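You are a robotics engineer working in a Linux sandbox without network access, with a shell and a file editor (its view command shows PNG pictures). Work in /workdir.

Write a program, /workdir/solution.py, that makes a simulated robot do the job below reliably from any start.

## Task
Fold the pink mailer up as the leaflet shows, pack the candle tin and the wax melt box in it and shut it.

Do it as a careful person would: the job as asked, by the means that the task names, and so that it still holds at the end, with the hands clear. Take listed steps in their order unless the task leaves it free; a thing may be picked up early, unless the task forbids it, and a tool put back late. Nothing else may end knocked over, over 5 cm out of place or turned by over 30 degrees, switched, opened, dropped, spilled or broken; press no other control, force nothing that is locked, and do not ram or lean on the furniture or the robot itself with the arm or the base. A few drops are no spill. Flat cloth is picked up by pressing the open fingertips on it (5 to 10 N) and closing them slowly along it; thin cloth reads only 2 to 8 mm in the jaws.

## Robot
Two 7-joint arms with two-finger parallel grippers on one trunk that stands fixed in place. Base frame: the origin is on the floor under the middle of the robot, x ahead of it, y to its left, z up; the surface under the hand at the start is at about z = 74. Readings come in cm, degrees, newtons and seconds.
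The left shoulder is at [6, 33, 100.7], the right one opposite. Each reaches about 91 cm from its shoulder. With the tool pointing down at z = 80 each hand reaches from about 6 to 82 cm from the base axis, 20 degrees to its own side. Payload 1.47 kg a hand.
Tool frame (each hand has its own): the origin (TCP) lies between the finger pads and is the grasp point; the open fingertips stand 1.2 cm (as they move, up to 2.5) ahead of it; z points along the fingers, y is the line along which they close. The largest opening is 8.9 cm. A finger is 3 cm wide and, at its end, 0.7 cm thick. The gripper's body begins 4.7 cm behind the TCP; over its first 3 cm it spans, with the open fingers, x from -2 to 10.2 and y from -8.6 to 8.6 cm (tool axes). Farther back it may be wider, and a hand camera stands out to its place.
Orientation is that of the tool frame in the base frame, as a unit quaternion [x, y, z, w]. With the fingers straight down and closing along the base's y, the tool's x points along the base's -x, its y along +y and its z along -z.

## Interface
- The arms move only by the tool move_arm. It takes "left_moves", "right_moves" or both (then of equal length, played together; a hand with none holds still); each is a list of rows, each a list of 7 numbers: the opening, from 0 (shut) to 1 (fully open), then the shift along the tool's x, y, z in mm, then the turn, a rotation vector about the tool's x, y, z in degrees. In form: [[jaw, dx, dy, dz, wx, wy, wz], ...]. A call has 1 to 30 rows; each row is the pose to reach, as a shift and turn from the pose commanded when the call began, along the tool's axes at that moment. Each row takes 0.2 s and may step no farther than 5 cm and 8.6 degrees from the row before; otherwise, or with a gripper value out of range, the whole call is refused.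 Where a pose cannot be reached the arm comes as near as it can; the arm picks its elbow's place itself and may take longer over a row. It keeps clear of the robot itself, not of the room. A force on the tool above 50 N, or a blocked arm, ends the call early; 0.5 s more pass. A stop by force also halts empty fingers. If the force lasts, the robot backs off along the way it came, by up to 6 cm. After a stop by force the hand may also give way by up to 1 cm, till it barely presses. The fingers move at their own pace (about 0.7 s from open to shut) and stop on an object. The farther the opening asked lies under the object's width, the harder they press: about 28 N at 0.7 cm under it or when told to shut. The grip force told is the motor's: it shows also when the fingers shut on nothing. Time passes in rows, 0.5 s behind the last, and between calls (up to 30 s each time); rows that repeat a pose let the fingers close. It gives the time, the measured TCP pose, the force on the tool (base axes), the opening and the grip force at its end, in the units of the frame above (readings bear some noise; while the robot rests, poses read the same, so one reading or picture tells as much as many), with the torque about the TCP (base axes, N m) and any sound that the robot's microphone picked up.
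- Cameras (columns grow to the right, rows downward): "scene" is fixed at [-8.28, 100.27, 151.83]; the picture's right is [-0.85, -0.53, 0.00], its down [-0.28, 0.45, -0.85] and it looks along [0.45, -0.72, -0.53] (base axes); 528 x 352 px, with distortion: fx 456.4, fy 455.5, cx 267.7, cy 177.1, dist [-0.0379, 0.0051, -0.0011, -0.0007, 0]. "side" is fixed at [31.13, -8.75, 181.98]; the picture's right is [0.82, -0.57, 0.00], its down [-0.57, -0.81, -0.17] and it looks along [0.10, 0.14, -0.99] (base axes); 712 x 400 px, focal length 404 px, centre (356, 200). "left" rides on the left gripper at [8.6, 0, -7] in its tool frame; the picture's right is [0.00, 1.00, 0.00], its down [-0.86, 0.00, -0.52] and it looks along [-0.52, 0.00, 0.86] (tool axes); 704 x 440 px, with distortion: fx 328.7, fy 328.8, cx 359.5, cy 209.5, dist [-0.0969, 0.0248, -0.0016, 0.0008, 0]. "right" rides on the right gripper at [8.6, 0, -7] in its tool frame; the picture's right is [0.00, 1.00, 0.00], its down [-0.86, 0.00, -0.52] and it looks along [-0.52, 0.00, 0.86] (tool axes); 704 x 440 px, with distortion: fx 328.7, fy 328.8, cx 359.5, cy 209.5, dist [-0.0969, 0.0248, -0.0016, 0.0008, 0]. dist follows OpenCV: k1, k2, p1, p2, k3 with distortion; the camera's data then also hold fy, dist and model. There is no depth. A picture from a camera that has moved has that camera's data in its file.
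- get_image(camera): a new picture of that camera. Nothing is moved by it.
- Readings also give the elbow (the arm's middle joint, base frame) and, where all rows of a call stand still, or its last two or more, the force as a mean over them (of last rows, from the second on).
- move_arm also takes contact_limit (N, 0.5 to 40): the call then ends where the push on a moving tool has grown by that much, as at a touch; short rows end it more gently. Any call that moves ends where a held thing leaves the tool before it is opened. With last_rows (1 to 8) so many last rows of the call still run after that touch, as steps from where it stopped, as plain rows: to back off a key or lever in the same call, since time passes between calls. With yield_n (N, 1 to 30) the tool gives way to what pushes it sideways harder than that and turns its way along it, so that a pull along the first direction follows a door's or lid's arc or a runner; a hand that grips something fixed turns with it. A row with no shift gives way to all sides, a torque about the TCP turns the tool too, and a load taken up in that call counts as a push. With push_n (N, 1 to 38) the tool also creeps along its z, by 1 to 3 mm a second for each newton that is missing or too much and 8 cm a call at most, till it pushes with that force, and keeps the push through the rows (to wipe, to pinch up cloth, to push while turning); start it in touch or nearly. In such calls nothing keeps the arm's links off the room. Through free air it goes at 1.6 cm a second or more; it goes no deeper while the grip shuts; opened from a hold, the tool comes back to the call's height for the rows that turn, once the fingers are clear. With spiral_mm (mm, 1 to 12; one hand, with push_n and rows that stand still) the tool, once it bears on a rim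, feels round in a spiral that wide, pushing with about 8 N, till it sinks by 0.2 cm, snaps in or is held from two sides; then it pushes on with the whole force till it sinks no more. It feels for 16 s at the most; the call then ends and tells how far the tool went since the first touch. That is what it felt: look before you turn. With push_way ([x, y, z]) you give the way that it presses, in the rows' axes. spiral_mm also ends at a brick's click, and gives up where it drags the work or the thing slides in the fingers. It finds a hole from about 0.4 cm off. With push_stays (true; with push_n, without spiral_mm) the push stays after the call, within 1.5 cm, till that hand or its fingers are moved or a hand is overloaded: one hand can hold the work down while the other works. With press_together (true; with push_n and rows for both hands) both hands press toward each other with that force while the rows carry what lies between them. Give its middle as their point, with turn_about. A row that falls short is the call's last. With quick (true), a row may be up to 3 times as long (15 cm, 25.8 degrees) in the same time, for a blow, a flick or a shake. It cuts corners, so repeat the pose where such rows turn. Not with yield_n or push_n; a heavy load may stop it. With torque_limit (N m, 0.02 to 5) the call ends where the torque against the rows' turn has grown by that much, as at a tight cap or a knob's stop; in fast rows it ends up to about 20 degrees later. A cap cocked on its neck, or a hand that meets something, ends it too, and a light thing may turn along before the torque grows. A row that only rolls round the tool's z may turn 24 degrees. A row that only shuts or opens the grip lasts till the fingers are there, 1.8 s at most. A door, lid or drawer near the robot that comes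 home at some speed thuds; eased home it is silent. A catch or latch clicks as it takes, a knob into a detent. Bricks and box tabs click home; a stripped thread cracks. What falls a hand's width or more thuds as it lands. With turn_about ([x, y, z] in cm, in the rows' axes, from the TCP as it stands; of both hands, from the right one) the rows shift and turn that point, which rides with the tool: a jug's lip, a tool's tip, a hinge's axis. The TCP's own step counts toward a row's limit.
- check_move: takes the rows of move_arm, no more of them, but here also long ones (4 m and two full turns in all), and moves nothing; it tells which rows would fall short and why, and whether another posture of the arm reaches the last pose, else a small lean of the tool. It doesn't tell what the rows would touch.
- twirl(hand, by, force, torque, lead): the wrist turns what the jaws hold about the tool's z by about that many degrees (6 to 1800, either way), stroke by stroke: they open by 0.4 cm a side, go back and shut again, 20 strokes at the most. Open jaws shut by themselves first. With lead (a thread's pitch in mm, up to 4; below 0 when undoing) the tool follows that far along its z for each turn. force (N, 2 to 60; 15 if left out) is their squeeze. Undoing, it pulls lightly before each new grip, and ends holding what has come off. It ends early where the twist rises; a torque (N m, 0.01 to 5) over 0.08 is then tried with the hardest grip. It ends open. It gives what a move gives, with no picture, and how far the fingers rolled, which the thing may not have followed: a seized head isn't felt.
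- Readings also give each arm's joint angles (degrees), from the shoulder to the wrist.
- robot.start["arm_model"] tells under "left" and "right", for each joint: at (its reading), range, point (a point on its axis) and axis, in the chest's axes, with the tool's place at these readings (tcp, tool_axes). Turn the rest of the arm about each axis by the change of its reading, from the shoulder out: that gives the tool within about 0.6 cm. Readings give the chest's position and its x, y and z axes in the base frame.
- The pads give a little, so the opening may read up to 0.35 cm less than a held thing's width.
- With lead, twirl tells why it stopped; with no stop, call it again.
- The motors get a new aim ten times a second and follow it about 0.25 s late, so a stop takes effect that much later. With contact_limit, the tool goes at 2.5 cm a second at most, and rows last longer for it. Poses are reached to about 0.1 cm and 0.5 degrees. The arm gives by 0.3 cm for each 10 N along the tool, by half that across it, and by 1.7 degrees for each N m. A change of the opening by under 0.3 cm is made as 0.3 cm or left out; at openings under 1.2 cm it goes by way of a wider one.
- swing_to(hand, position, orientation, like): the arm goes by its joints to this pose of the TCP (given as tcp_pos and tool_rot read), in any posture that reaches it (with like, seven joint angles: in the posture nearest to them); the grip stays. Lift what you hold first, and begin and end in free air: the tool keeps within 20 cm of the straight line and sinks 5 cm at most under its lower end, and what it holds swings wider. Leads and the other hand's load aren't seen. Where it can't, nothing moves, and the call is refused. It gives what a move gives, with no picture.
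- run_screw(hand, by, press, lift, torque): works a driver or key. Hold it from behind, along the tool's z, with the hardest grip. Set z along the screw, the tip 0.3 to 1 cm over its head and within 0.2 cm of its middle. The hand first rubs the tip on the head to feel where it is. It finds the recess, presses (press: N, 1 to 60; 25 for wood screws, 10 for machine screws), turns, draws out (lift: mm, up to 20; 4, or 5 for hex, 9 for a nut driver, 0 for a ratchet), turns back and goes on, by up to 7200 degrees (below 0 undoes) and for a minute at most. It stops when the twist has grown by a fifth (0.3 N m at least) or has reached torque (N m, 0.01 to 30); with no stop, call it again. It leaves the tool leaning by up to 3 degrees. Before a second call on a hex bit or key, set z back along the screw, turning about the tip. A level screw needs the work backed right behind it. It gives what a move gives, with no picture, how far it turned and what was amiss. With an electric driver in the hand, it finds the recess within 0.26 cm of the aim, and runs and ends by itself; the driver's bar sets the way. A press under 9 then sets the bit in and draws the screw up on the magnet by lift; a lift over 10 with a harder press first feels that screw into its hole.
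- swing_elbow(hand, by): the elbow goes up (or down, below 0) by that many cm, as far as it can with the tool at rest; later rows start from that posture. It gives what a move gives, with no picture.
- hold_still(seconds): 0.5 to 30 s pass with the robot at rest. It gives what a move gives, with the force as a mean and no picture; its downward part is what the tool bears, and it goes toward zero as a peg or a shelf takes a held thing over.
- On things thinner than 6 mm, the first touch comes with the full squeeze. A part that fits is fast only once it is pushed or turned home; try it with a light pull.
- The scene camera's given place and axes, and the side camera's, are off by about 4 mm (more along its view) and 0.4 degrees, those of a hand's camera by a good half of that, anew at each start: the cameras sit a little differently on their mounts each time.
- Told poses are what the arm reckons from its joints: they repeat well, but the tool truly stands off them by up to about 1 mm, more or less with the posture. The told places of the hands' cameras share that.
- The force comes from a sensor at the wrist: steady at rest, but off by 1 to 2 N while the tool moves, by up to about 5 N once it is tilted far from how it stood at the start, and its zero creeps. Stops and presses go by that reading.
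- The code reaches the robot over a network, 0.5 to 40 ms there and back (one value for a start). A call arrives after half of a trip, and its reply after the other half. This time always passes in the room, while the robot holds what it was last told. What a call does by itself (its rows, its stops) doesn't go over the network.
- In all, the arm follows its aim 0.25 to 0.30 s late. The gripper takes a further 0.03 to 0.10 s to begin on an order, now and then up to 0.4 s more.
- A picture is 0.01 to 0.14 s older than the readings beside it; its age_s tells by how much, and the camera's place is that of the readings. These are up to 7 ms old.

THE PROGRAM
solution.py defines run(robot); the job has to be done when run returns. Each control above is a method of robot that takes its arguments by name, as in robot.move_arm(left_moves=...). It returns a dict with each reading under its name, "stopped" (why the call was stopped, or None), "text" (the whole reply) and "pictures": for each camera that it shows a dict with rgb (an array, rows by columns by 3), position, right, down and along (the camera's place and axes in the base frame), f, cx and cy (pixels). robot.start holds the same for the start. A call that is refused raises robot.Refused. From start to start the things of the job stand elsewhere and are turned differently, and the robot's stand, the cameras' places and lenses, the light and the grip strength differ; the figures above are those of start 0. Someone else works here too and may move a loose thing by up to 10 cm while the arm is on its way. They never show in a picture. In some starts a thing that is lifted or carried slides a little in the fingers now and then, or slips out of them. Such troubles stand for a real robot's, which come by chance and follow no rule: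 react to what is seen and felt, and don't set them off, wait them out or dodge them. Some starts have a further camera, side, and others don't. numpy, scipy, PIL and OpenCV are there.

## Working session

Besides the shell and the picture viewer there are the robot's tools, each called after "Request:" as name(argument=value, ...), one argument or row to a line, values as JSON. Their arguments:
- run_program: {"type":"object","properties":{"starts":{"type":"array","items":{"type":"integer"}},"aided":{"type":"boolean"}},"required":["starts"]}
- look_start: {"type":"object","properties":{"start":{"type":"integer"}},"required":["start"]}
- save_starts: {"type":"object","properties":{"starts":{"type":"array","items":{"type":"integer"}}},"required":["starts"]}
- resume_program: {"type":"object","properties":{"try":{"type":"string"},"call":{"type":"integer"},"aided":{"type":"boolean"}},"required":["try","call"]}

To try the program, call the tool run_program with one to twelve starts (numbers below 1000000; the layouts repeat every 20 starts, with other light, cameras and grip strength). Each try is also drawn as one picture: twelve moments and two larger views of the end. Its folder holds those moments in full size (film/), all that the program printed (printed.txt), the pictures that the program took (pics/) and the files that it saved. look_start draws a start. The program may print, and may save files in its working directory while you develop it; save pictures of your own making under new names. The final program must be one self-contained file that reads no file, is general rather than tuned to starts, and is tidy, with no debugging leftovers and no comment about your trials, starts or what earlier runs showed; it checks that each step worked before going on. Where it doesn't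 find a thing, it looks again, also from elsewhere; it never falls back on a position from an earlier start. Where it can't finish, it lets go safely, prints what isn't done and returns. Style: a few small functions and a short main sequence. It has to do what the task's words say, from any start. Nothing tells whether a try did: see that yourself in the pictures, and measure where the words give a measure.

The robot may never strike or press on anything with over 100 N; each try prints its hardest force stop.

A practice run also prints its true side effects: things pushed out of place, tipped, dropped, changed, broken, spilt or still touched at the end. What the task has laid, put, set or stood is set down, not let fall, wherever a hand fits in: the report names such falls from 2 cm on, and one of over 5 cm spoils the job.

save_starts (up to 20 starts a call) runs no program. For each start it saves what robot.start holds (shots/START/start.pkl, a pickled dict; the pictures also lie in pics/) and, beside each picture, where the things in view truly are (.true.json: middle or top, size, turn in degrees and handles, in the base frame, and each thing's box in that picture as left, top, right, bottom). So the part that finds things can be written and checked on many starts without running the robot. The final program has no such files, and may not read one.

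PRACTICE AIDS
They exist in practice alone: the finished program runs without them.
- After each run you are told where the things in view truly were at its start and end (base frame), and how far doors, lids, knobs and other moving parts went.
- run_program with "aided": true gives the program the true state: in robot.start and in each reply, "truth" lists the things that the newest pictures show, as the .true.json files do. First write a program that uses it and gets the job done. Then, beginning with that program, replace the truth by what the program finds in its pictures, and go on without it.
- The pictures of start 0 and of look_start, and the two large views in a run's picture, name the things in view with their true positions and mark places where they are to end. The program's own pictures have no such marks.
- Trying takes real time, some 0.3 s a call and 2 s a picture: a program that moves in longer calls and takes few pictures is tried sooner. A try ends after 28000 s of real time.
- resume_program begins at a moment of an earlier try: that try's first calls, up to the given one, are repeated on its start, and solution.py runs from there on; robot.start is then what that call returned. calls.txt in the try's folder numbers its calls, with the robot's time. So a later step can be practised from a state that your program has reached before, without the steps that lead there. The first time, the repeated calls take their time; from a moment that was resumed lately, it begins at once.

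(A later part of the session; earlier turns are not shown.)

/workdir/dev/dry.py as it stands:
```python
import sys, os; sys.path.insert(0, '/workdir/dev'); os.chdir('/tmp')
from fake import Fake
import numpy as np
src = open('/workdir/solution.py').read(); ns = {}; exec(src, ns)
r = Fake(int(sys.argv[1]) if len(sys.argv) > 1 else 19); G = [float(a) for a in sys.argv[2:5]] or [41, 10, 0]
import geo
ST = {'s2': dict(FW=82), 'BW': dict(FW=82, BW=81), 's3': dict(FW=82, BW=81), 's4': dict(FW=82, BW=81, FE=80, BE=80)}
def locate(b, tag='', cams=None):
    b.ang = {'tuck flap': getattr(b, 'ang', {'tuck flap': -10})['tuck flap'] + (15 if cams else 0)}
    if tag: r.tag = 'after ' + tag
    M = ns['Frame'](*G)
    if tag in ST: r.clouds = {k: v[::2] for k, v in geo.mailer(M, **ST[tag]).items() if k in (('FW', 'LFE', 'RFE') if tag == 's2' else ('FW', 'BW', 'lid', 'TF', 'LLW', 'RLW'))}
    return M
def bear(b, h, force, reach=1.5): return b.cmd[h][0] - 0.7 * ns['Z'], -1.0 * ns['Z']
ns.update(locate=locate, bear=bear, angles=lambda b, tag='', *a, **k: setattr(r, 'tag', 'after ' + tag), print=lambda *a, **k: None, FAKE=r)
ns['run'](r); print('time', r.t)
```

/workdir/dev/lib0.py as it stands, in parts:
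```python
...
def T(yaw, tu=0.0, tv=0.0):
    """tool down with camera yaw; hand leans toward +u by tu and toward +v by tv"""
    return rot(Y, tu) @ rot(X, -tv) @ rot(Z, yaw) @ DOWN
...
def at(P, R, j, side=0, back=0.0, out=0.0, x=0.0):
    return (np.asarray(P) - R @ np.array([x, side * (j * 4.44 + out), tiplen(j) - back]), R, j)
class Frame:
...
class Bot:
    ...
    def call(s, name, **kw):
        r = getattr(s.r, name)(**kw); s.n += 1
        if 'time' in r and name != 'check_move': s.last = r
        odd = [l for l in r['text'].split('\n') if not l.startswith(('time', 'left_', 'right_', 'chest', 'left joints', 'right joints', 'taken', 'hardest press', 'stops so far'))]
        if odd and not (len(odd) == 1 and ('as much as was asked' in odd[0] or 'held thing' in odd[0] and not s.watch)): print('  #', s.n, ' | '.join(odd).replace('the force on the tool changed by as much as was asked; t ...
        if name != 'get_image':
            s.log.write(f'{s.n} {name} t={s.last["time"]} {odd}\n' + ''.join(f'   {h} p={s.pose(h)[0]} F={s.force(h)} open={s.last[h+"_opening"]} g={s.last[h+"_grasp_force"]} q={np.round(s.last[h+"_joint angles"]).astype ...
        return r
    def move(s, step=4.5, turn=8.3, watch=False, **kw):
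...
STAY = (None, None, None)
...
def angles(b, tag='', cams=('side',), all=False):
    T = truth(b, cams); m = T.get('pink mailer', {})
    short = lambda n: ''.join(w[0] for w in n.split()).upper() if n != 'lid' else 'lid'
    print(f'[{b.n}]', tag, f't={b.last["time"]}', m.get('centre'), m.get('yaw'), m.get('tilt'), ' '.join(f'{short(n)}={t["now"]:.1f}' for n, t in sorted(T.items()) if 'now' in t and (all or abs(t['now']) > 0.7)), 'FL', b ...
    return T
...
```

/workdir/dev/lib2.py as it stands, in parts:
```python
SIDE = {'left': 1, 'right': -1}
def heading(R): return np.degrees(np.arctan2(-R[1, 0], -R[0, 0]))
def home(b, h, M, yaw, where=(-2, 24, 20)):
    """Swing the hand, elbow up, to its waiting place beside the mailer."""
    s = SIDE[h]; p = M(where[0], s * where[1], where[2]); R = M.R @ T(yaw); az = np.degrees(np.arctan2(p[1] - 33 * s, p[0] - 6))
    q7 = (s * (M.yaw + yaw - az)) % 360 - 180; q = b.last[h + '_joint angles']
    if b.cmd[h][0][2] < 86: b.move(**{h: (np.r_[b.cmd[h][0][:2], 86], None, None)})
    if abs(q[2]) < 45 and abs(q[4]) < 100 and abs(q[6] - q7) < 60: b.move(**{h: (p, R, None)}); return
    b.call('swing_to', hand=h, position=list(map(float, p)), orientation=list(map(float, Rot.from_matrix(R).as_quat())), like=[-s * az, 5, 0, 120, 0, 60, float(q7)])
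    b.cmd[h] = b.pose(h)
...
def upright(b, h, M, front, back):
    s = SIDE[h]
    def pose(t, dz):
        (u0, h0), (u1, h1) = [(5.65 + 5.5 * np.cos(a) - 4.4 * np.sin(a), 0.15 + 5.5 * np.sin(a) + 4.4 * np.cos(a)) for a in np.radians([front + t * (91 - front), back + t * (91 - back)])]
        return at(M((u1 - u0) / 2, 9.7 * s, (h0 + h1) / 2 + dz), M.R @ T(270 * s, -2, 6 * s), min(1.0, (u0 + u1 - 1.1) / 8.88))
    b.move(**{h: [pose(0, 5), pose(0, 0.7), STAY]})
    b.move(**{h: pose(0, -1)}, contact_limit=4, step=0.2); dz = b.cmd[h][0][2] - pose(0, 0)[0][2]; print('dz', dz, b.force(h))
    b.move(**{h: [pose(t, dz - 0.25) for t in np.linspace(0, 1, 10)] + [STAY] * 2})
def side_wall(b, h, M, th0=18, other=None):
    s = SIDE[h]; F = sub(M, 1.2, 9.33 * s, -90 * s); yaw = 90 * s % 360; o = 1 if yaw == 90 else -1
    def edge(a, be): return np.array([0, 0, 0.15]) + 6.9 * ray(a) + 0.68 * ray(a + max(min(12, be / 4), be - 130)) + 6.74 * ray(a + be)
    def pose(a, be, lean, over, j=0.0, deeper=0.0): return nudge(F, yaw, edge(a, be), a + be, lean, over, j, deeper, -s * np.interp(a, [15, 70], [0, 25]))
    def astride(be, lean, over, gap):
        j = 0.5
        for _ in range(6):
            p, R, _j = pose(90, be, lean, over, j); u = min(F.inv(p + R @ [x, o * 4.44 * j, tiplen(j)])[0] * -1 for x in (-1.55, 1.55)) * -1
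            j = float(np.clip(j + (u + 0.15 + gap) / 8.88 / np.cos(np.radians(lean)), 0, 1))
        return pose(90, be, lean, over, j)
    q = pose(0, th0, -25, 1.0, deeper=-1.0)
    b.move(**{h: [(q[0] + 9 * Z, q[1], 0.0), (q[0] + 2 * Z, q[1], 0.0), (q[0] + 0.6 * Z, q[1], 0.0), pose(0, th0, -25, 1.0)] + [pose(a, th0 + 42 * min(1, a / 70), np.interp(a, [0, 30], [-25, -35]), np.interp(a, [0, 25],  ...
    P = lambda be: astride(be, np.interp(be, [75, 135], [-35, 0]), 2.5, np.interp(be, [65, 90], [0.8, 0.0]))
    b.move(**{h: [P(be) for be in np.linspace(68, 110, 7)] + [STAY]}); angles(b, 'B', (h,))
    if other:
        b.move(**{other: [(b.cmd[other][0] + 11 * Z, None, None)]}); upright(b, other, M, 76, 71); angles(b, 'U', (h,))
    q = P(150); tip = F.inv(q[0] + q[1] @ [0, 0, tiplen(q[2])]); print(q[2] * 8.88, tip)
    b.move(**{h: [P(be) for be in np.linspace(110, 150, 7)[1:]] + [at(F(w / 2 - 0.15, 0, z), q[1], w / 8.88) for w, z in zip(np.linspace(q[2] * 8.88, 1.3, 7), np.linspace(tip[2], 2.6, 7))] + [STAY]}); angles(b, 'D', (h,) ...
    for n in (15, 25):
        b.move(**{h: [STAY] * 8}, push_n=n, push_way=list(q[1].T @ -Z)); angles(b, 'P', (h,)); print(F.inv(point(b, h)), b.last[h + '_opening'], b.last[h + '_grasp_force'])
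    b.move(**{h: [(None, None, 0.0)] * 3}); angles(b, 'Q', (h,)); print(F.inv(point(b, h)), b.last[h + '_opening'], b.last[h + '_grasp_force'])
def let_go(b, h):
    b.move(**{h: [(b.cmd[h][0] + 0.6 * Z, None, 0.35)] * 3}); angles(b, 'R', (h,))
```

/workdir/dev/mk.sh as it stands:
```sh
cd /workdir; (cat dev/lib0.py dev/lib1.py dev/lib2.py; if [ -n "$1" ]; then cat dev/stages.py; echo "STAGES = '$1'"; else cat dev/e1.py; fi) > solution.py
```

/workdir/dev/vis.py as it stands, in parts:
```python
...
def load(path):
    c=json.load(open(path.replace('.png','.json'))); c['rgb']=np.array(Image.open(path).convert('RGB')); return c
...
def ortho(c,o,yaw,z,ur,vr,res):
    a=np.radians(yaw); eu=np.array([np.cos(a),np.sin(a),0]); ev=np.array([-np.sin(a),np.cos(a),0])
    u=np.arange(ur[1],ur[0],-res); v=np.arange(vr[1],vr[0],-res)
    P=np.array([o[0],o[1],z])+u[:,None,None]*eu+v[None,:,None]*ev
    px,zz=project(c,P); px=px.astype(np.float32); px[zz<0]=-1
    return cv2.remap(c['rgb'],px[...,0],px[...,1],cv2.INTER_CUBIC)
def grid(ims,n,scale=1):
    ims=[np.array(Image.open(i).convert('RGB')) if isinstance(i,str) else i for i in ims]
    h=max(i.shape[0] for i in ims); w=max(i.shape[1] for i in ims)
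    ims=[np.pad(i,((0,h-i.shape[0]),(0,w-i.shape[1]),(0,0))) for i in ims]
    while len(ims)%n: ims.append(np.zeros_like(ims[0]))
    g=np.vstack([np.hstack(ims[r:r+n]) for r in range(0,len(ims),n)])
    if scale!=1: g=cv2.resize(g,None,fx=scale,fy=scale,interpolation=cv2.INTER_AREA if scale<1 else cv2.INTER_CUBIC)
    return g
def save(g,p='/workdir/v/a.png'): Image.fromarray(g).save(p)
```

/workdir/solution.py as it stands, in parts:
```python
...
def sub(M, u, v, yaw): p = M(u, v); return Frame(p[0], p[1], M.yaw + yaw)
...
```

```bash
cd /workdir && python3 - <<'E'
s=open('dev/lib2.py').read()
s=s.replace("-s * np.interp(a, [15, 70], [0, 25]))","-s * np.interp(a, [15, 70], [0, PITCH]))").replace("SIDE = {","PITCH = 25\nSIDE = {")
open('dev/lib2.py','w').write(s)
E
for p in 25 0; do sed -i "s/^PITCH = .*/PITCH = $p/" dev/lib2.py; sh dev/mk.sh 4; for g in "46 6 0" "52 4 0" "56 4 0"; do echo "pitch $p at $g"; V=1 python3 dev/dry.py 19 $g | grep -E '!(3|4|9|10) '; done; done
```

```text
pitch 25 at 46 6 0
   !3 after s4 t=13 right j7 margin 0; [ 149  -26 -113  151   17  -23 -165]
   !4 after s4 t=15 right UNREACH 3.8@7; right j1 margin 1; [ 174  -14 -133  147   30  -11 -173]
   !9 after U t=26 right UNREACH 8.4@12; right j1 margin 1; [ 174  -15 -133  151   28  -16 -173]
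   !10 after D t=28 right UNREACH 8.4@0; right j1 margin 1; [ 174  -15 -133  151   28  -16 -173]
pitch 25 at 52 4 0
   !3 after s4 t=13 right j7 margin 1; [ -31   29   58  143    6  -16 -162]
   !4 after s4 t=15 [  48   17  -13  135   16   -1 -156]
   !9 after U t=26 [  74   28  -38  131    5    7 -143]
   !10 after D t=28 [  74   28  -38  131    5    7 -143]
pitch 25 at 56 4 0
   !3 after s4 t=13 right j7 margin 1; [ -27   32   52  135    2  -12 -161]
   !4 after s4 t=15 [  36   21   -5  128    6    2 -151]
   !9 after U t=26 [  59   29  -28  124   -7   10 -137]
   !10 after D t=28 [  59   29  -28  124   -7   10 -137]
pitch 0 at 46 6 0
   !3 after s4 t=13 right j7 margin 0; [ 138  -34 -111  135    4   18 -164]
   !4 after s4 t=15 [ 168  -23 -134  125   -8   31 -143]
   !9 after U t=26 right j1 margin 2; card 0.8 ('back', 'RLW'); [ 173  -32 -134  117  -33   44 -121]
   !10 after D t=28 right j1 margin 2; card 0.8 ('back', 'RLW'); [ 173  -32 -134  117  -33   44 -121]
pitch 0 at 52 4 0
   !3 after s4 t=13 right j7 margin 1; [ -39   40   63  124   -4   26 -162]
   !4 after s4 t=15 [ -15   31   45  115  -14   36 -144]
   !9 after U t=26 card 0.8 ('back', 'RLW'); [  -1   34   35  108  -26   46 -132]
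   !10 after D t=28 card 0.8 ('back', 'RLW'); [  -1   34   35  108  -26   46 -132]
pitch 0 at 56 4 0
   !3 after s4 t=13 right j7 margin 1; [ -34   44   59  114   -5   30 -163]
   !4 after s4 t=15 [ -12   37   42  106  -16   41 -145]
   !9 after U t=26 card 0.8 ('back', 'RLW'); [   1   39   33   99  -27   50 -134]
   !10 after D t=28 card 0.8 ('back', 'RLW'); [   1   39   33   99  -27   50 -134]
```

```bash
cd /workdir && grep -A2 -E '^(7|8|9|11|18|20) ' runs/047_start19/log.txt | grep -v left | cut -c1-150; echo; grep -A2 -E '^(131|132|134|136|138|143|144|146|148|150) ' runs/045_start16/log.txt | cut -c1-150; grep -A2 -E '^(14|15|16) ' runs/045_start16/log.txt | cut -c1-400; python3 -c "
import pickle;S=pickle.load(open('shots/19/start.pkl','rb'));print(S['arm_model']['right']['range'])"
```

```text
7 move_arm t=281.4 []
   right p=[ 37.83 -15.27  94.  ] F=[-0.2   0.36 -0.24] open=0.0 g=22.4 q=[  35  -18   -5  140   -2   58 -149]
8 move_arm t=282.4 []
   right p=[ 37.84 -15.28  94.  ] F=[-0.3  0.4 -0.1] open=0.0 g=22.5 q=[  35  -18   -5  140   -2   58 -149]
9 move_arm t=288.2 []
   right p=[39.75 -0.64 83.63] F=[0.1 0.3 1.4] open=6.48 g=0.3 q=[ 133  -34 -102  146  -11   10 -145]
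11 move_arm t=291.2 []
   right p=[39.72  0.94 82.21] F=[-0.4 -0.3  2.1] open=4.29 g=1.4 q=[ 161  -20 -120  135  -13   26 -131]
--
18 move_arm t=300.6 []
   right p=[39.83  0.86 80.48] F=[0.8 1.8 2.4] open=2.75 g=0.6 q=[ 172  -27 -125  125  -33   44 -112]
20 move_arm t=304.0 []
   right p=[39.73 -0.41 80.38] F=[-1.18 -0.51  4.13] open=1.04 g=27.5 q=[ 165  -31 -118  125  -39   47 -108]

131 move_arm t=276.9 []
   left p=[34.59 14.4  76.92] F=[ 1.2  1.  10.9] open=0.0 g=21.9 q=[ 23   0  10 159  35  17  90]
   right p=[ 32.89 -15.63  94.03] F=[-0.1 -0.1 -0.4] open=0.0 g=22.1 q=[  24  -28    8  148    5   60 -152]
132 move_arm t=282.7 []
   left p=[34.55 14.44 76.92] F=[ 1.3  1.1 10.6] open=0.0 g=21.4 q=[ 23  -1  10 159  35  17  90]
   right p=[34.68  1.31 86.07] F=[ 0.6 -0.1  1.1] open=0.0 g=21.7 q=[ 126  -29  -86  152   -1    8 -146]
134 move_arm t=284.1 []
   left p=[34.55 14.44 76.92] F=[ 1.2  1.3 10.8] open=0.0 g=21.7 q=[ 23  -1  10 159  36  17  90]
   right p=[34.78 -0.44 82.64] F=[ 0.6 -0.4  3. ] open=6.67 g=0.1 q=[ 132  -30  -96  154   -2    3 -149]
136 move_arm t=286.8 []
   left p=[34.54 14.44 76.92] F=[ 1.1  1.3 11. ] open=0.0 g=21.5 q=[ 23  -1  10 159  36  17  90]
   right p=[34.79  0.52 80.4 ] F=[0.5 0.7 6.8] open=3.79 g=5.1 q=[ 168  -22 -119  133  -31   40 -109]
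138 move_arm t=299.1 []
   left p=[34.53 14.43 76.92] F=[ 1.12  0.77 10.64] open=0.0 g=21.7 q=[ 23  -1  10 159  35  17  90]
   right p=[34.77 -0.54 80.28] F=[0.46 0.49 4.67] open=3.0 g=12.9 q=[ 162  -24 -114  134  -35   41 -106]
--
143 swing_to t=306.1 []
   left p=[32.28 32.46 94.04] F=[-0.6 -0.2  0.1] open=0.0 g=19.8 q=[  37  -49  -31  155  -24   71 -155]
   right p=[34.77 -0.54 80.28] F=[0.3 0.1 4.9] open=3.0 g=12.5 q=[ 162  -24 -114  134  -35   41 -106]
144 move_arm t=311.6 []
   left p=[34.44 15.62 85.91] F=[ 0.  -0.3  0.1] open=0.0 g=19.8 q=[  79  -54  -78  164  -37   31 -142]
   right p=[34.75 -0.54 80.27] F=[0.1 0.4 4.9] open=3.0 g=12.4 q=[ 162  -24 -114  134  -35   41 -106]
146 move_arm t=313.0 []
   left p=[34.48 17.37 82.51] F=[-0.1 -0.3  0. ] open=6.53 g=0.1 q=[  80  -52  -88  165  -40   27 -147]
   right p=[34.75 -0.54 80.27] F=[0.2 0.3 5. ] open=3.0 g=12.5 q=[ 162  -24 -114  134  -35   41 -106]
148 move_arm t=315.8 []
   left p=[34.47 16.57 80.  ] F=[-1.6  0.2  1.7] open=3.29 g=0.0 q=[  98  -20  -72  156  -35   36 -124]
   right p=[34.75 -0.55 80.27] F=[ 0.  -0.2  4.9] open=3.0 g=12.7 q=[ 162  -24 -114  134  -35   41 -106]
150 move_arm t=318.9 []
   left p=[34.44 17.56 79.98] F=[-0.47 -0.27  0.25] open=0.0 g=22.5 q=[  95  -22  -72  156  -37   37 -124]
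   right p=[34.76 -0.55 80.26] F=[0.19 0.11 4.92] open=3.0 g=12.8 q=[ 162  -24 -114  134  -35   41 -106]
14 move_arm t=24.6 []
   left p=[34.35 15.73 76.43] F=[-1.2 -0.5 16.3] open=0.0 g=22.4 q=[  8  18  16 133   8  58 107]
   right p=[20.41  2.52 88.04] F=[-0.1 -0.1  0.1] open=0.0 g=21.9 q=[ 65  -9   3 142   1  47 -22]
15 move_arm t=26.1 ["right hand out of reach, approached as far as the arm can: row 5 (row 5: the arm would meet the robot's body; short by 1.8 cm and 0.0 degrees)", "stopped in row 6 (right hand): the arm was blocked (arm near the robot's body); the commanded pose is now the measured one"]
   left p=[34.4  15.71 76.54] F=[0.  0.7 3.4] open=0.0 g=22.2 q=[  8  18  16 132   8  58 107]
   right p=[17.9   7.12 81.03] F=[1.4 0.  0.2] open=4.39 g=0.0 q=[ 66   7  15 140 -40  39  25]
16 hold_still t=33.6 []
   left p=[34.4  15.71 76.54] F=[-0.65 -1.3   3.81] open=0.0 g=22.6 q=[  8  18  16 132   8  58 107]
   right p=[17.83  7.3  81.15] F=[-0.22  0.04  0.22] open=4.39 g=0.1 q=[ 66   7  15 139 -40  39  25]
[[-175.0, 175.0], [-116.0, 118.0], [-175.0, 175.0], [-3.0, 181.0], [-175.0, 175.0], [-95.0, 178.0], [-175.0, 175.0]]
```

```bash
cd /workdir && python3 - <<'E'
import sys; sys.path.insert(0,'dev')
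from vis import *
import glob
save(grid([f'shots/{i}/pics/000_scene.png' for i in (16,15,3,7)],2,1.2))
E
```

```text
(no output)
```

View /workdir/v/a.png

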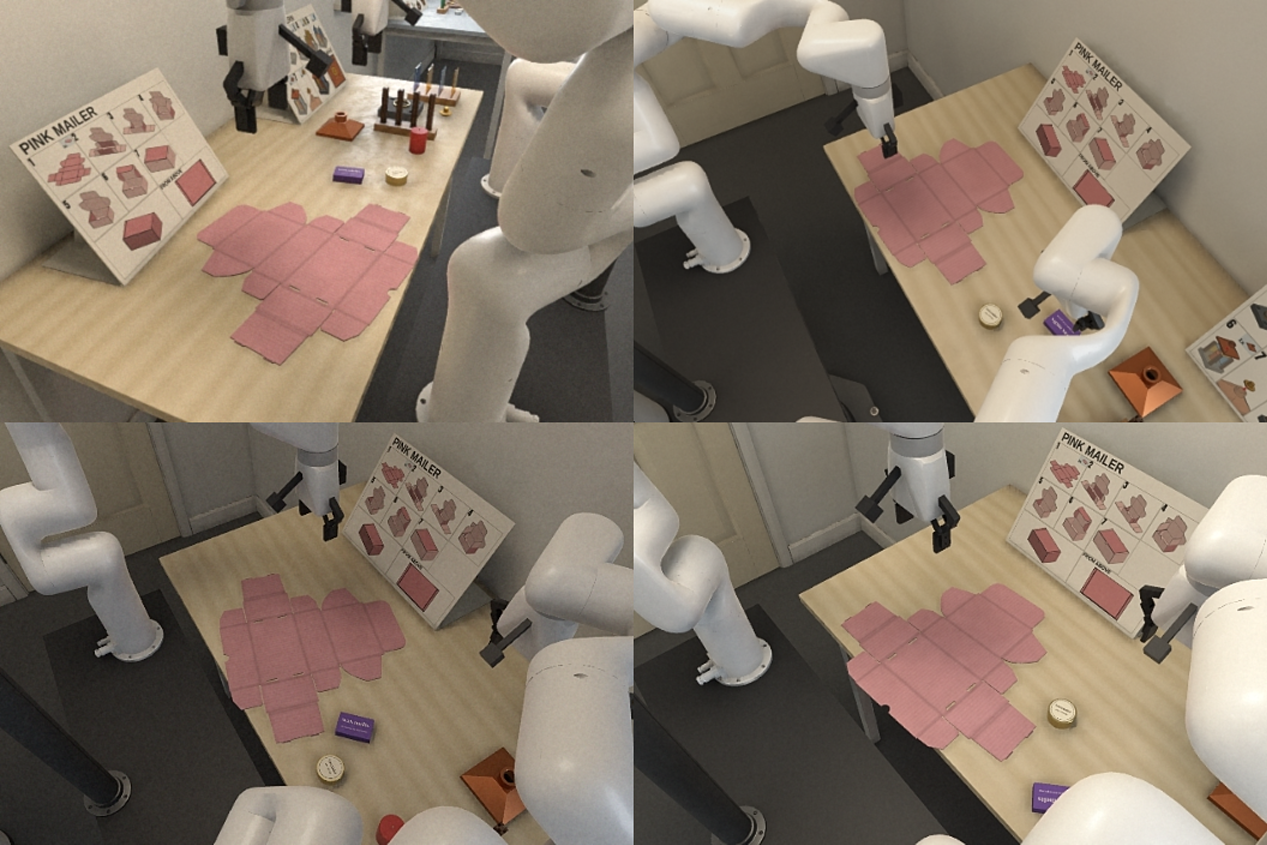

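```bash
cd /workdir && python3 - <<'E'
import sys; sys.path.insert(0,'dev')
from vis import *
ims=[]
for i in (15,3,7,16):
    c=load(f'shots/{i}/pics/000_scene.png'); o=ortho(c,(0,0),0,74,(-15,45),(-30,55),0.15)
    o=np.clip((o/255.)**0.5*255,0,255).astype(np.uint8).copy()
    for x in range(-10,45,5): cv2.line(o,(0,int((45-x)/.15)),(25,int((45-x)/.15)),(255,0,0),1); cv2.putText(o,str(x),(27,int((45-x)/.15)+4),0,.4,(255,0,0))
    ims.append(o)
save(grid(ims,2))
E
```

```text
(no output)
```

View /workdir/v/a.png

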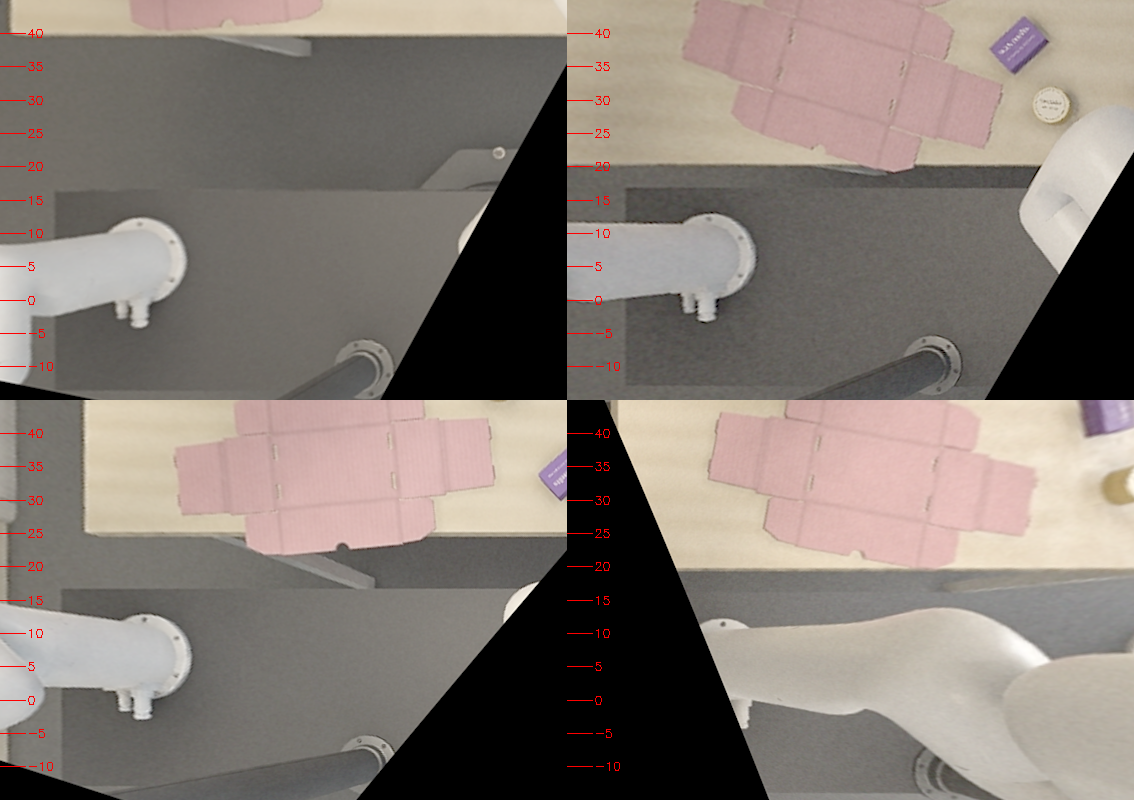

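```bash
cd /workdir
cat > dev/e1.py <<'E'
def run(robot):
    b = Bot(robot); M = Frame(32, 10, 0); h = 'right'
    import re
    for yaw, j in ((270, 0.0), (270, 0.5), (180, 0.0)):
        home(b, h, M, yaw - 360, (-5, 3, 16)); b.move(right=[(None, None, j)] * 4)
        for lean in (0, -10, -22):
            out = []
            for x in (16, 18, 19, 20, 21, 22, 24):
                p0, R0 = b.cmd[h]; rows = []
                for z in (84, 72):
                    p, R, _ = at([x, 7, z], T(yaw, lean, 0), j, -1 if j else 0)
                    rows.append([j, *map(float, 10 * R0.T @ (p - p0)), *map(float, np.degrees(Rot.from_matrix(R0.T @ R).as_rotvec()))])
                t = robot.check_move(right_moves=rows)['text']; m = re.findall(r'short by ([\d.]+)', t)
                out.append(f'{x}:{m}')
                if x == 18 and lean == 0: print(t[:300])
            print(yaw, j, lean, ' '.join(out))
E
sh dev/mk.sh; python3 - <<'E'
import sys; sys.path.insert(0,'/workdir/dev')
from vis import *
for i in range(20):
    c=load(f'/workdir/shots/{i}/pics/000_scene.png'); o=ortho(c,(0,0),0,74,(14,46),(-30,40),0.1).astype(float)
    w=((o[...,0]-o[...,2]>25)&(o.sum(2)>250)).mean(1); x=46-0.1*np.arange(len(w))
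    t=json.load(open(f'/workdir/shots/{i}/pics/000_scene.true.json'))['things']; m=[a for a in t if a['name']=='pink mailer'][0]
    print(i, round(x[w>0.35].min(),1), m['centre'][:2], m['yaw']+90, end=' | ')
E
```

```text
0 21.7 [34.8, 12.0] -12.0 | 1 24.5 [37.1, 20.9] 32.0 | 2 24.3 [37.0, 17.2] -34.0 | 3 20.4 [33.7, 13.7] -17.0 | 4 20.2 [39.5, 19.5] -28.0 | 5 24.9 [42.3, 14.7] 22.0 | 6 25.3 [38.9, 25.4] -38.0 | 7 23.9 [34.7, 5.0] 5.0 | 8 20.7 [32.7, 17.1] 6.0 | 9 24.9 [39.6, 17.5] 3.0 | 10 29.7 [44.6, 2.1] -4.0 | 11 19.9 [36.4, 23.0] 20.0 | 12 24.3 [36.9, 20.5] 13.0 | 13 19.5 [37.6, 18.8] 16.0 | 14 23.9 [41.7, 26.0] 14.0 | 15 39.8 [53.4, 21.4] 4.0 | 16 19.5 [33.8, 10.5] -10.0 | 17 30.0 [41.7, 15.8] 30.0 | 18 22.8 [34.2, 26.0] -5.0 | 19 24.8 [42.1, 11.2] 8.0 | 
```

Request:
run_program(
  starts=[16],
  aided=true,
)

```text
start 16: the program ran to its end; ended at 12 s after 69 calls; force stops 0; side effects: none; picture: runs/048_start16/film.png
truly, at the start (base frame, cm): pink mailer middle [33.8, 10.5, 74.1], turned -100.0 degrees; candle tin middle [31.8, -26.0, 75.3], turned 49.0 degrees; pink mailer inside top [34.2, 10.4, 74.3], turned -100.0 degrees; wax melt box middle [43.0, -22.6, 75.0], turned -169.0 degrees; pink mailer left back ear middle [44.7, 20.2, 74.1], turned to 0.0 degrees (shut 90.0, open 0.0); pink mailer back wall middle [42.8, 8.9, 74.1], turned to -0.0 degrees (shut 90.0, open 0.0); pink mailer left outer wall middle [36.1, 23.1, 74.1], turned to -0.0 degrees (shut 90.0, open 0.0); pink mailer left lid wing middle [53.5, 17.8, 74.1], turned to 0.0 degrees (shut 90.0, open 0.0); pink mailer left wall top middle [36.8, 26.8, 74.1], turned to 0.0 degrees (shut 90.0, open 0.0); pink mailer lid middle [51.6, 7.3, 74.1], turned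 to -0.0 degrees (shut 90.0, open 0.0); pink mailer right inner wall middle [30.2, -9.5, 74.1], turned to 0.0 degrees (shut 90.0, open 0.0); pink mailer left inner wall middle [37.5, 30.5, 74.1], turned to 0.0 degrees (shut 90.0, open 0.0); red pillar candle middle [30.9, -44.0, 77.5], turned 90.0 degrees; pink mailer right wall top middle [30.9, -5.8, 74.1], turned to 0.0 degrees (shut 90.0, open 0.0); pink mailer left front ear middle [27.1, 23.4, 74.1], turned to -0.0 degrees (shut 90.0, open 0.0); pink mailer right back ear middle [40.6, -2.4, 74.1], turned to 0.0 degrees (shut 90.0, open 0.0)
truly, at the end (base frame, cm): pink mailer middle [33.8, 10.5, 74.1], turned -100.0 degrees; candle tin middle [31.8, -26.0, 75.3], turned 49.0 degrees; pink mailer inside top [34.2, 10.4, 74.3], turned -100.0 degrees; wax melt box middle [43.0, -22.6, 75.0], turned -169.0 degrees; pink mailer front wall middle [24.9, 12.1, 74.1], turned to 0.0 degrees (shut 90.0, open 0.0); pink mailer right front ear middle [23.0, 0.8, 74.1], turned to -0.0 degrees (shut 90.0, open 0.0); pink mailer right outer wall middle [31.5, -2.1, 74.1], turned to -0.0 degrees (shut 90.0, open 0.0); pink mailer right wall top middle [30.9, -5.8, 74.1], turned to 0.0 degrees (shut 90.0, open 0.0); pink mailer back wall middle [42.8, 8.9, 74.1], turned to -0.0 degrees (shut 90.0, open 0.0); pink mailer left front ear middle [27.1, 23.4, 74.1], turned to -0.0 degrees (shut 90.0, open 0.0); pink mailer right back ear middle [40.6, -2.4, 74.1], turned to 0.0 degrees (shut 90.0, open 0.0); pink mailer right inner wall middle [30.2, -9.5, 74.1], turned to 0.0 degrees (shut 90.0, open 0.0); pink mailer left outer wall middle [36.1, 23.1, 74.1], turned to -0.0 degrees (shut 90.0, open 0.0); pink mailer left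 back ear middle [44.7, 20.2, 74.1], turned to 0.0 degrees (shut 90.0, open 0.0); pink mailer left wall top middle [36.8, 26.8, 74.1], turned to 0.0 degrees (shut 90.0, open 0.0); pink mailer lid middle [51.6, 7.3, 74.1], turned to -0.0 degrees (shut 90.0, open 0.0)
truly, parts that move: pink mailer left back ear turns from 90 (shut) to 0 (open) degrees: 0 at the start, 0 to 0 on the way, 0 at the end; pink mailer back wall turns from 90 (shut) to 0 (open) degrees: -0 at the start, -0 to -0 on the way, -0 at the end; pink mailer left outer wall turns from 90 (shut) to 0 (open) degrees: -0 at the start, -0 to -0 on the way, -0 at the end; pink mailer left lid wing turns from 90 (shut) to 0 (open) degrees: 0 at the start, 0 to 0 on the way, 0 at the end; pink mailer left wall top turns from 90 (shut) to 0 (open) degrees: 0 at the start, 0 to 0 on the way, 0 at the end; pink mailer lid turns from 90 (shut) to 0 (open) degrees: -0 at the start, -0 to -0 on the way, -0 at the end; pink mailer right inner wall turns from 90 (shut) to 0 (open) degrees: 0 at the start, 0 to 0 on the way, 0 at the end; pink mailer left inner wall turns from 90 (shut) to 0 (open) degrees: 0 at the start, 0 to 0 on the way, 0 at the end
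every row is in reach
270 0.0 0 16:['2.5'] 18:[] 19:[] 20:[] 21:[] 22:[] 24:[]
270 0.0 -10 16:['2.5'] 18:[] 19:[] 20:[] 21:[] 22:[] 24:[]
270 0.0 -22 16:['2.6'] 18:['1.5'] 19:[] 20:[] 21:[] 22:[] 24:[]
every row is in reach
270 0.5 0 16:['2.5'] 18:[] 19:[] 20:[] 21:[] 22:[] 24:[]
270 0.5 -10 16:['2.5'] 18:['0.9'] 19:[] 20:[] 21:[] 22:[] 24:[]
270 0.5 -22 16:['2.6'] 18:['1.7'] 19:[] 20:[] 21:[] 22:[] 24:[]
every row is in reach
180 0.0 0 16:['2.5'] 18:[] 19:[] 20:[] 21:[] 22:[] 24:[]
180 0.0 -10 16:['2.7'] 18:['1.9'] 19:[] 20:[] 21:[] 22:[] 24:[]
180 0.0 -22 16:['3.0'] 18:['2.2'] 19:[] 20:[] 21:[] 22:[] 24:[]
```

```bash
cd /workdir
python3 - <<'E'
s=open('dev/lib2.py').read()
s=s.replace("-s * np.interp(a, [15, 70], [0, PITCH]))","-s * np.interp(be, [110, 150], [0, PITCH]))").replace("PITCH = 0","PITCH = 22").replace("sub(M, 1.2, 9.33 * s","sub(M, 0.5, 9.33 * s")
open('dev/lib2.py','w').write(s)
s=open('dev/lib0.py').read()
s=s.replace("""q={np.round(s.last[h+"_joint angles"]).astype(int)}\\n' for""","""q={np.round(s.last[h+"_joint angles"]).astype(int)} e={s.last.get(h+"_elbow")}\\n' for""")
open('dev/lib0.py','w').write(s)
E
sh dev/mk.sh 4; grep -c elbow solution.py
```

```text
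2
```

Request:
resume_program(
  try="045_start19",
  call=124,
  aided=true,
)

```text
start 19: the program ran to its end; ended at 326 s after 28 calls; force stops 0; side effects: mailer right roll is still touched; mailer right inner is still touched; picture: runs/049_start19/film.png
truly, at the start (base frame, cm): pink mailer middle [42.1, 11.2, 74.1], turned -82.0 degrees; candle tin middle [33.5, -20.5, 75.3], turned -38.0 degrees; pink mailer inside top [42.5, 11.2, 74.3], turned -82.0 degrees; wax melt box middle [53.2, -18.7, 75.0], turned -15.0 degrees; grooved post middle [48.7, -44.0, 80.8], turned -90.0 degrees; lantern roof middle [59.9, -38.0, 76.7], turned -90.0 degrees; grooved post middle [44.2, -44.0, 80.8], turned -90.0 degrees; grooved post middle [39.7, -44.0, 80.8], turned -90.0 degrees; pink mailer left outer wall middle [40.3, 23.8, 74.1], turned to -0.0 degrees (shut 90.0, open 0.0); red pillar candle middle [35.9, -34.0, 77.5], turned 90.0 degrees; pink mailer left wall top middle [39.8, 27.6, 74.1], turned to 0.0 degrees (shut 90.0, open 0.0); pink mailer left back ear middle [49.4, 23.8, 74.1], turned to 0.0 degrees (shut 90.0, open 0.0); pink mailer left front ear middle [31.6, 21.3, 74.1], turned to -0.0 degrees (shut 90.0, open 0.0); pink mailer left inner wall middle [39.2, 31.3, 74.1], turned to 0.0 degrees (shut 90.0, open 0.0); pink mailer back wall middle [51.2, 12.5, 74.1], turned to -0.0 degrees (shut 90.0, open 0.0); post holder middle [41.9, -44.0, 75.2], turned -90.0 degrees
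truly, at the end (base frame, cm): pink mailer middle [39.8, 9.2, 74.2], turned -89.0 degrees; candle tin middle [33.5, -20.5, 75.3], turned -38.0 degrees; pink mailer inside top [40.2, 9.2, 74.3], turned -89.0 degrees; wax melt box middle [53.2, -18.7, 75.0], turned -15.0 degrees; pink mailer right outer wall middle [40.0, -0.2, 77.6], turned to 89.8 degrees (shut 90.0, open 0.0); pink mailer right inner wall middle [40.0, 1.1, 78.0], turned to 100.3 degrees (shut 90.0, open 0.0); pink mailer right front ear middle [36.5, 0.1, 77.7], turned to 89.5 degrees (shut 90.0, open 0.0); pink mailer right wall top middle [40.0, 0.1, 81.2], turned to 68.6 degrees (shut 90.0, open 0.0); pink mailer right back ear middle [43.6, 0.2, 77.8], turned to 89.5 degrees (shut 90.0, open 0.0); pink mailer left lid wing middle [46.8, 20.1, 86.4], turned to 0.2 degrees (shut 90.0, open 0.0); pink mailer front wall middle [33.8, 9.0, 77.5], turned to 83.9 degrees (shut 90.0, open 0.0); pink mailer back wall middle [45.9, 9.3, 77.6], turned to 82.2 degrees (shut 90.0, open 0.0); pink mailer right lid wing middle [47.3, -1.4, 86.4], turned to 0.3 degrees (shut 90.0, open 0.0); pink mailer lid middle [47.1, 9.3, 86.5], turned to 0.6 degrees (shut 90.0, open 0.0); pink mailer left back ear middle [43.3, 18.8, 77.8], turned to 77.2 degrees (shut 90.0, open 0.0); pink mailer left front ear middle [36.1, 18.6, 77.7], turned to 77.9 degrees (shut 90.0, open 0.0)
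truly, parts that move: pink mailer left outer wall turns from 90 (shut) to 0 (open) degrees: -0 at the start, -0 to 0.1 on the way, 0.1 at the end; pink mailer left wall top turns from 90 (shut) to 0 (open) degrees: 0 at the start, -0.9 to 0 on the way, -0.8 at the end; pink mailer left back ear turns from 90 (shut) to 0 (open) degrees: 0 at the start, 0 to 77.9 on the way, 77.2 at the end; pink mailer left front ear turns from 90 (shut) to 0 (open) degrees: -0 at the start, -0 to 78.9 on the way, 77.9 at the end; pink mailer left inner wall turns from 90 (shut) to 0 (open) degrees: 0 at the start, 0 to 17.6 on the way, 17.6 at the end; pink mailer back wall turns from 90 (shut) to 0 (open) degrees: -0 at the start, -0 to 88.3 on the way, 82.2 at the end; pink mailer right inner wall turns from 90 (shut) to 0 (open) degrees: 15.7 at the start, 15.7 to 124.4 on the way, 100.3 at the end; pink mailer right wall top turns from 90 (shut) to 0 (open) degrees: 1.1 at the start, 1.1 to 69.3 on the way, 68.6 at the end
[1] s4 t=271.4 [39.7, 8.8, 74.2] -90.0 0 BW=71.2 FW=76.3 LBE=77.7 LFE=78.8 lid=0.9 RBE=76.9 RFE=78.3 RIW=15.7 RWT=1.1 TF=1.6 FL [0.4 0.4 0.4] FR [-0.3  0.7 -0.2]
[11] B t=290.3 [39.8, 8.8, 74.1] -90.0 0 BW=70.4 FW=76.2 LBE=77.7 LFE=78.4 LWT=-0.8 RBE=89.6 RFE=89.5 RIW=97.3 ROW=89.9 RWT=11.1 FL [ 0.4  0.5 12.9] FR [-0.3  0.7  1.6]
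dz 0.07804805989256636 [-0.4  1.1  1.5]
[16] U t=312.1 [39.8, 8.8, 74.1] -90.0 0 LBE=77.9 LFE=78.6 LWT=-0.8 lid=0.8 RBE=89.5 RFE=89.5 RIW=99.2 ROW=89.5 RWT=9.3 FL [0.01 1.83 5.35] FR [-0.17  0.4   1.1 ]
2.7964020984297018 [1.25 0.   4.39]
[19] D t=317.5 [39.8, 8.7, 74.1] -89.0 0 FW=91.2 LBE=76.1 LFE=76.5 LWT=-0.8 RBE=90.1 RFE=90.1 RIW=123.7 ROW=90.4 RWT=49.7 FL [0.5 0.4 2.9] FR [-0.7 -0.3 -0.1]
1.44 2.9
[21] P t=319.7 [39.8, 8.7, 74.1] -89.0 0 FW=91.3 LBE=76.2 LFE=77.2 LWT=-0.8 RBE=90.0 RFE=90.0 RIW=122.2 ROW=90.3 RWT=52.1 FL [0.18 0.77 3.08] FR [-1.37 -3.76 11.43]
[ 0.53 -0.09  1.93] 1.41 3.8
[23] P t=321.9 [39.8, 8.7, 74.1] -89.0 0 BW=88.3 FW=91.2 LBE=76.3 LFE=77.3 LWT=-0.8 RBE=89.5 RFE=89.6 RIW=105.7 ROW=89.9 RWT=69.1 FL [0.43 0.98 2.67] FR [-3.39 -7.68 23.94]
[ 0.58 -0.09  1.72] 1.44 7.5
[25] Q t=323.8 [39.8, 8.8, 74.1] -89.0 0 FW=91.2 LBE=77.2 LFE=77.9 LWT=-0.8 RBE=89.6 RFE=89.6 RIW=110.8 ROW=90.0 RWT=69.3 FL [-0.74  1.26  2.86] FR [-3.14 -9.58 24.88]
[ 0.37 -0.1   1.71] 0.99 27.7
[28] R t=325.9 [39.8, 9.2, 74.2] -89.0 0 BW=82.2 FW=83.9 LBE=77.2 LFE=77.9 RBE=89.5 RFE=89.5 RIW=100.3 ROW=89.8 RWT=68.6 FL [0.18 0.41 0.23] FR [0.93 1.41 8.45]
== stage 4 ends at call 28
```

```bash
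cd /workdir && sed -n '124,160p' runs/049_start19/calls.txt | tr '\n' ';'; echo; grep -A2 -E '^(12|13|14|15|17|18|22) ' runs/049_start19/log.txt | cut -c1-170; ls runs/049_start19/pics | tail -16 | grep png; python3 - <<'E'
import sys; sys.path.insert(0,'dev')
from vis import *
f=sorted(glob.glob('runs/049_start19/pics/*_right.png'))
save(grid([load(p)['rgb'][::-1,::-1] for p in (f[-6],f[-5],f[-2],f[-1])],2))
E
```

```text
124 271.4 s get_image;125 271.5 s get_image;126 272.2 s move_arm;127 276.2 s move_arm;128 277.1 s move_arm;129 278.5 s move_arm;130 280.1 s move_arm;131 281.2 s move_arm;132 282.2 s move_arm;133 288.1 s move_arm;134 290.3 s move_arm;135 290.3 s get_image;136 291.4 s move_arm;137 292.6 s move_arm;138 294.3 s move_arm;139 312.1 s move_arm;140 312.1 s get_image;141 316.2 s move_arm;142 317.5 s move_arm;143 317.5 s get_image;144 319.7 s move_arm;145 319.7 s get_image;146 321.9 s move_arm;147 321.9 s get_image;148 323.8 s move_arm;149 323.8 s get_image;150 324.8 s move_arm;151 325.9 s move_arm;152 326.0 s get_image;
12 move_arm t=291.4 []
   left p=[39.35 14.96 87.36] F=[0.  0.5 0.4] open=0.0 g=22.3 q=[ 14 -12   9 148  20  41  99] e=[4.6, 32.5, 130.4]
   right p=[40.27  0.76 82.32] F=[0.  0.4 1.3] open=4.03 g=0.2 q=[ 161  -20 -121  134  -13   27 -132] e=[19.42, -32.79, 127.29]
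13 move_arm t=292.6 []
   left p=[39.81 18.78 83.63] F=[0.  0.7 0.2] open=4.88 g=0.1 q=[ 11  -9  10 152  12  34 102] e=[6.3, 32.01, 130.41]
   right p=[40.26  0.76 82.35] F=[0.1 0.1 1.3] open=4.03 g=0.5 q=[ 161  -20 -121  134  -13   27 -132] e=[19.42, -32.79, 127.29]
14 move_arm t=294.3 ["stopped in row 6 (left hand): the force on the tool changed by as much as was asked; the commanded pose now lies on the row's line, as far along as 
   left p=[39.9  18.72 83.03] F=[-0.4  1.1  1.5] open=4.88 g=0.1 q=[ 11  -8  11 152  12  32 102] e=[6.9, 31.8, 130.4]
   right p=[40.26  0.74 82.39] F=[-0.1  0.4  1.2] open=4.03 g=0.1 q=[ 161  -20 -121  134  -12   27 -132] e=[19.29, -32.82, 127.3]
15 move_arm t=312.1 []
   left p=[39.56 18.72 82.07] F=[0.01 1.83 5.35] open=1.25 g=0.0 q=[ 11  -7  10 153  13  30 101] e=[7.51, 31.7, 130.38]
   right p=[40.26  0.74 82.39] F=[-0.17  0.4   1.1 ] open=4.03 g=0.3 q=[ 161  -20 -121  134  -12   27 -132] e=[19.29, -32.82, 127.3]
17 move_arm t=316.2 ['stopped in row 14 (right hand): the held thing left the tool; the commanded pose is now the measured one']
   left p=[39.55 18.77 82.12] F=[0.6 0.8 1.8] open=1.25 g=0.1 q=[ 11  -7  10 153  13  30 101] e=[7.4, 31.81, 130.4]
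   right p=[39.25  0.02 78.89] F=[0.2 0.9 0.2] open=1.47 g=2.8 q=[ 168  -27 -119  135  -75   39  -74] e=[22.09, -31.8, 125.68]
18 move_arm t=317.5 []
   left p=[39.6  18.78 82.16] F=[0.5 0.4 2.9] open=1.28 g=0.2 q=[ 11  -7  10 153  13  30 101] e=[7.4, 31.81, 130.4]
   right p=[39.37 -0.04 78.88] F=[-0.7 -0.3 -0.1] open=1.44 g=2.9 q=[ 167  -28 -118  134  -75   40  -74] e=[22.51, -32.1, 125.49]
--
22 move_arm t=321.9 []
   left p=[39.56 18.78 82.16] F=[0.43 0.98 2.67] open=1.25 g=0.0 q=[ 11  -7  10 153  13  30 101] e=[7.4, 31.81, 130.4]
   right p=[39.42  0.07 78.05] F=[-3.39 -7.68 23.94] open=1.44 g=7.5 q=[ 168  -30 -119  134  -77   41  -73] e=[23.41, -32.01, 124.8]
156_scene.png
167_right.png
173_right.png
176_right.png
178_right.png
180_right.png
182_right.png
185_right.png
```

View /workdir/v/a.png

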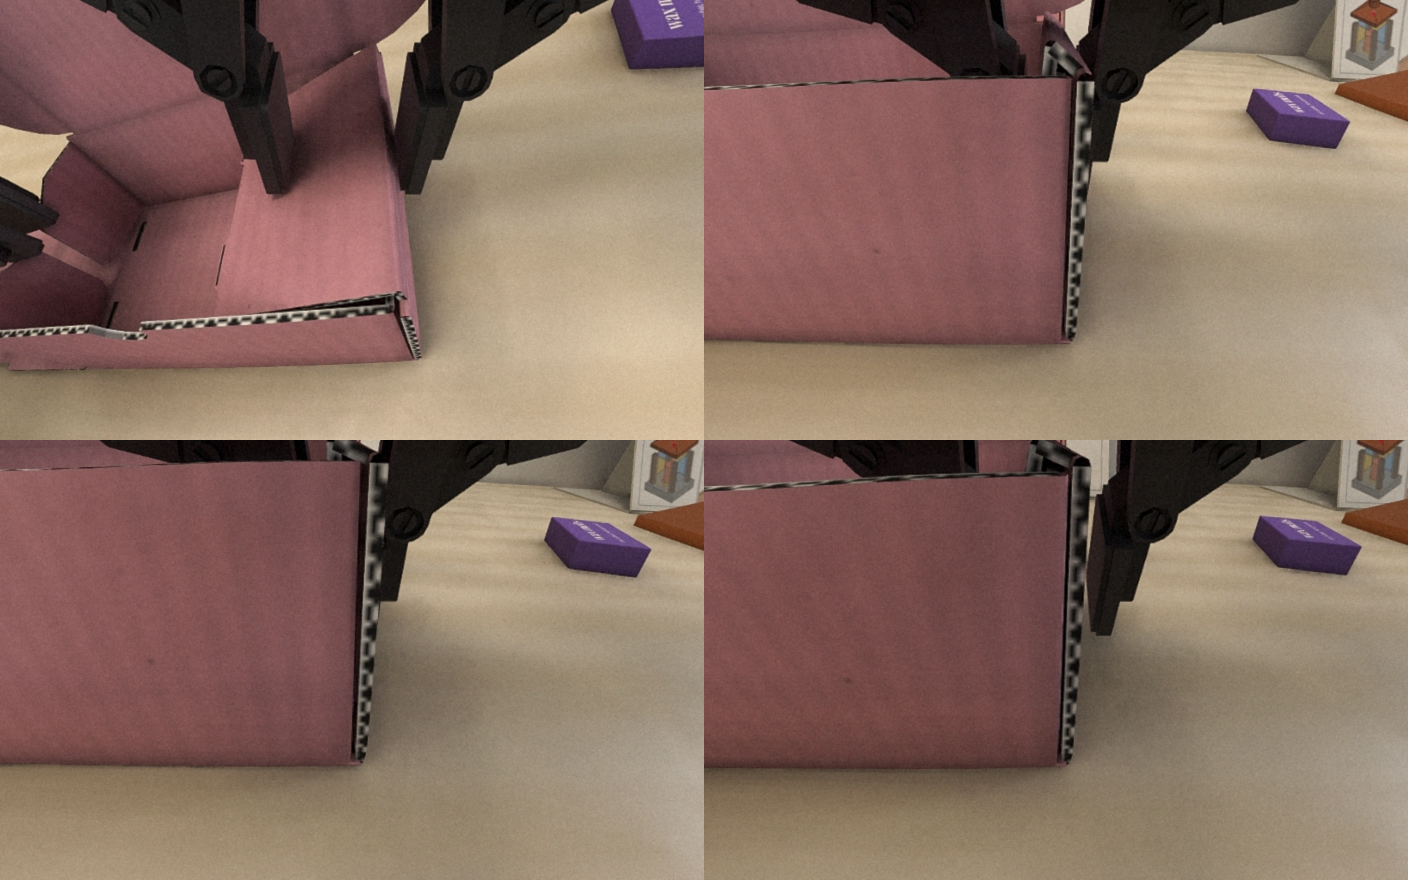

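```bash
cd /workdir && python3 - <<'E'
s=open('dev/lib2.py').read()
s=s.replace("np.linspace(q[2] * 8.88, 1.3, 7)","np.linspace(q[2] * 8.88, 1.0, 7)").replace("for n in (15, 25):","for n in (20, 30, 38):").replace("for t in np.linspace(0, 1, 10)] + [STAY] * 2","for t in np.linspace(0, 1, 5)] + [STAY] * 2")
s=s.replace("(b.cmd[h][0] + 0.6 * Z, None, 0.35)] * 3}); angles(b, 'R', (h,))","(b.cmd[h][0] + 2 * Z, None, 0.35)] * 3}); angles(b, 'R', (h,))")
open('dev/lib2.py','w').write(s)
E
sh dev/mk.sh 4
```

```text
(no output)
```

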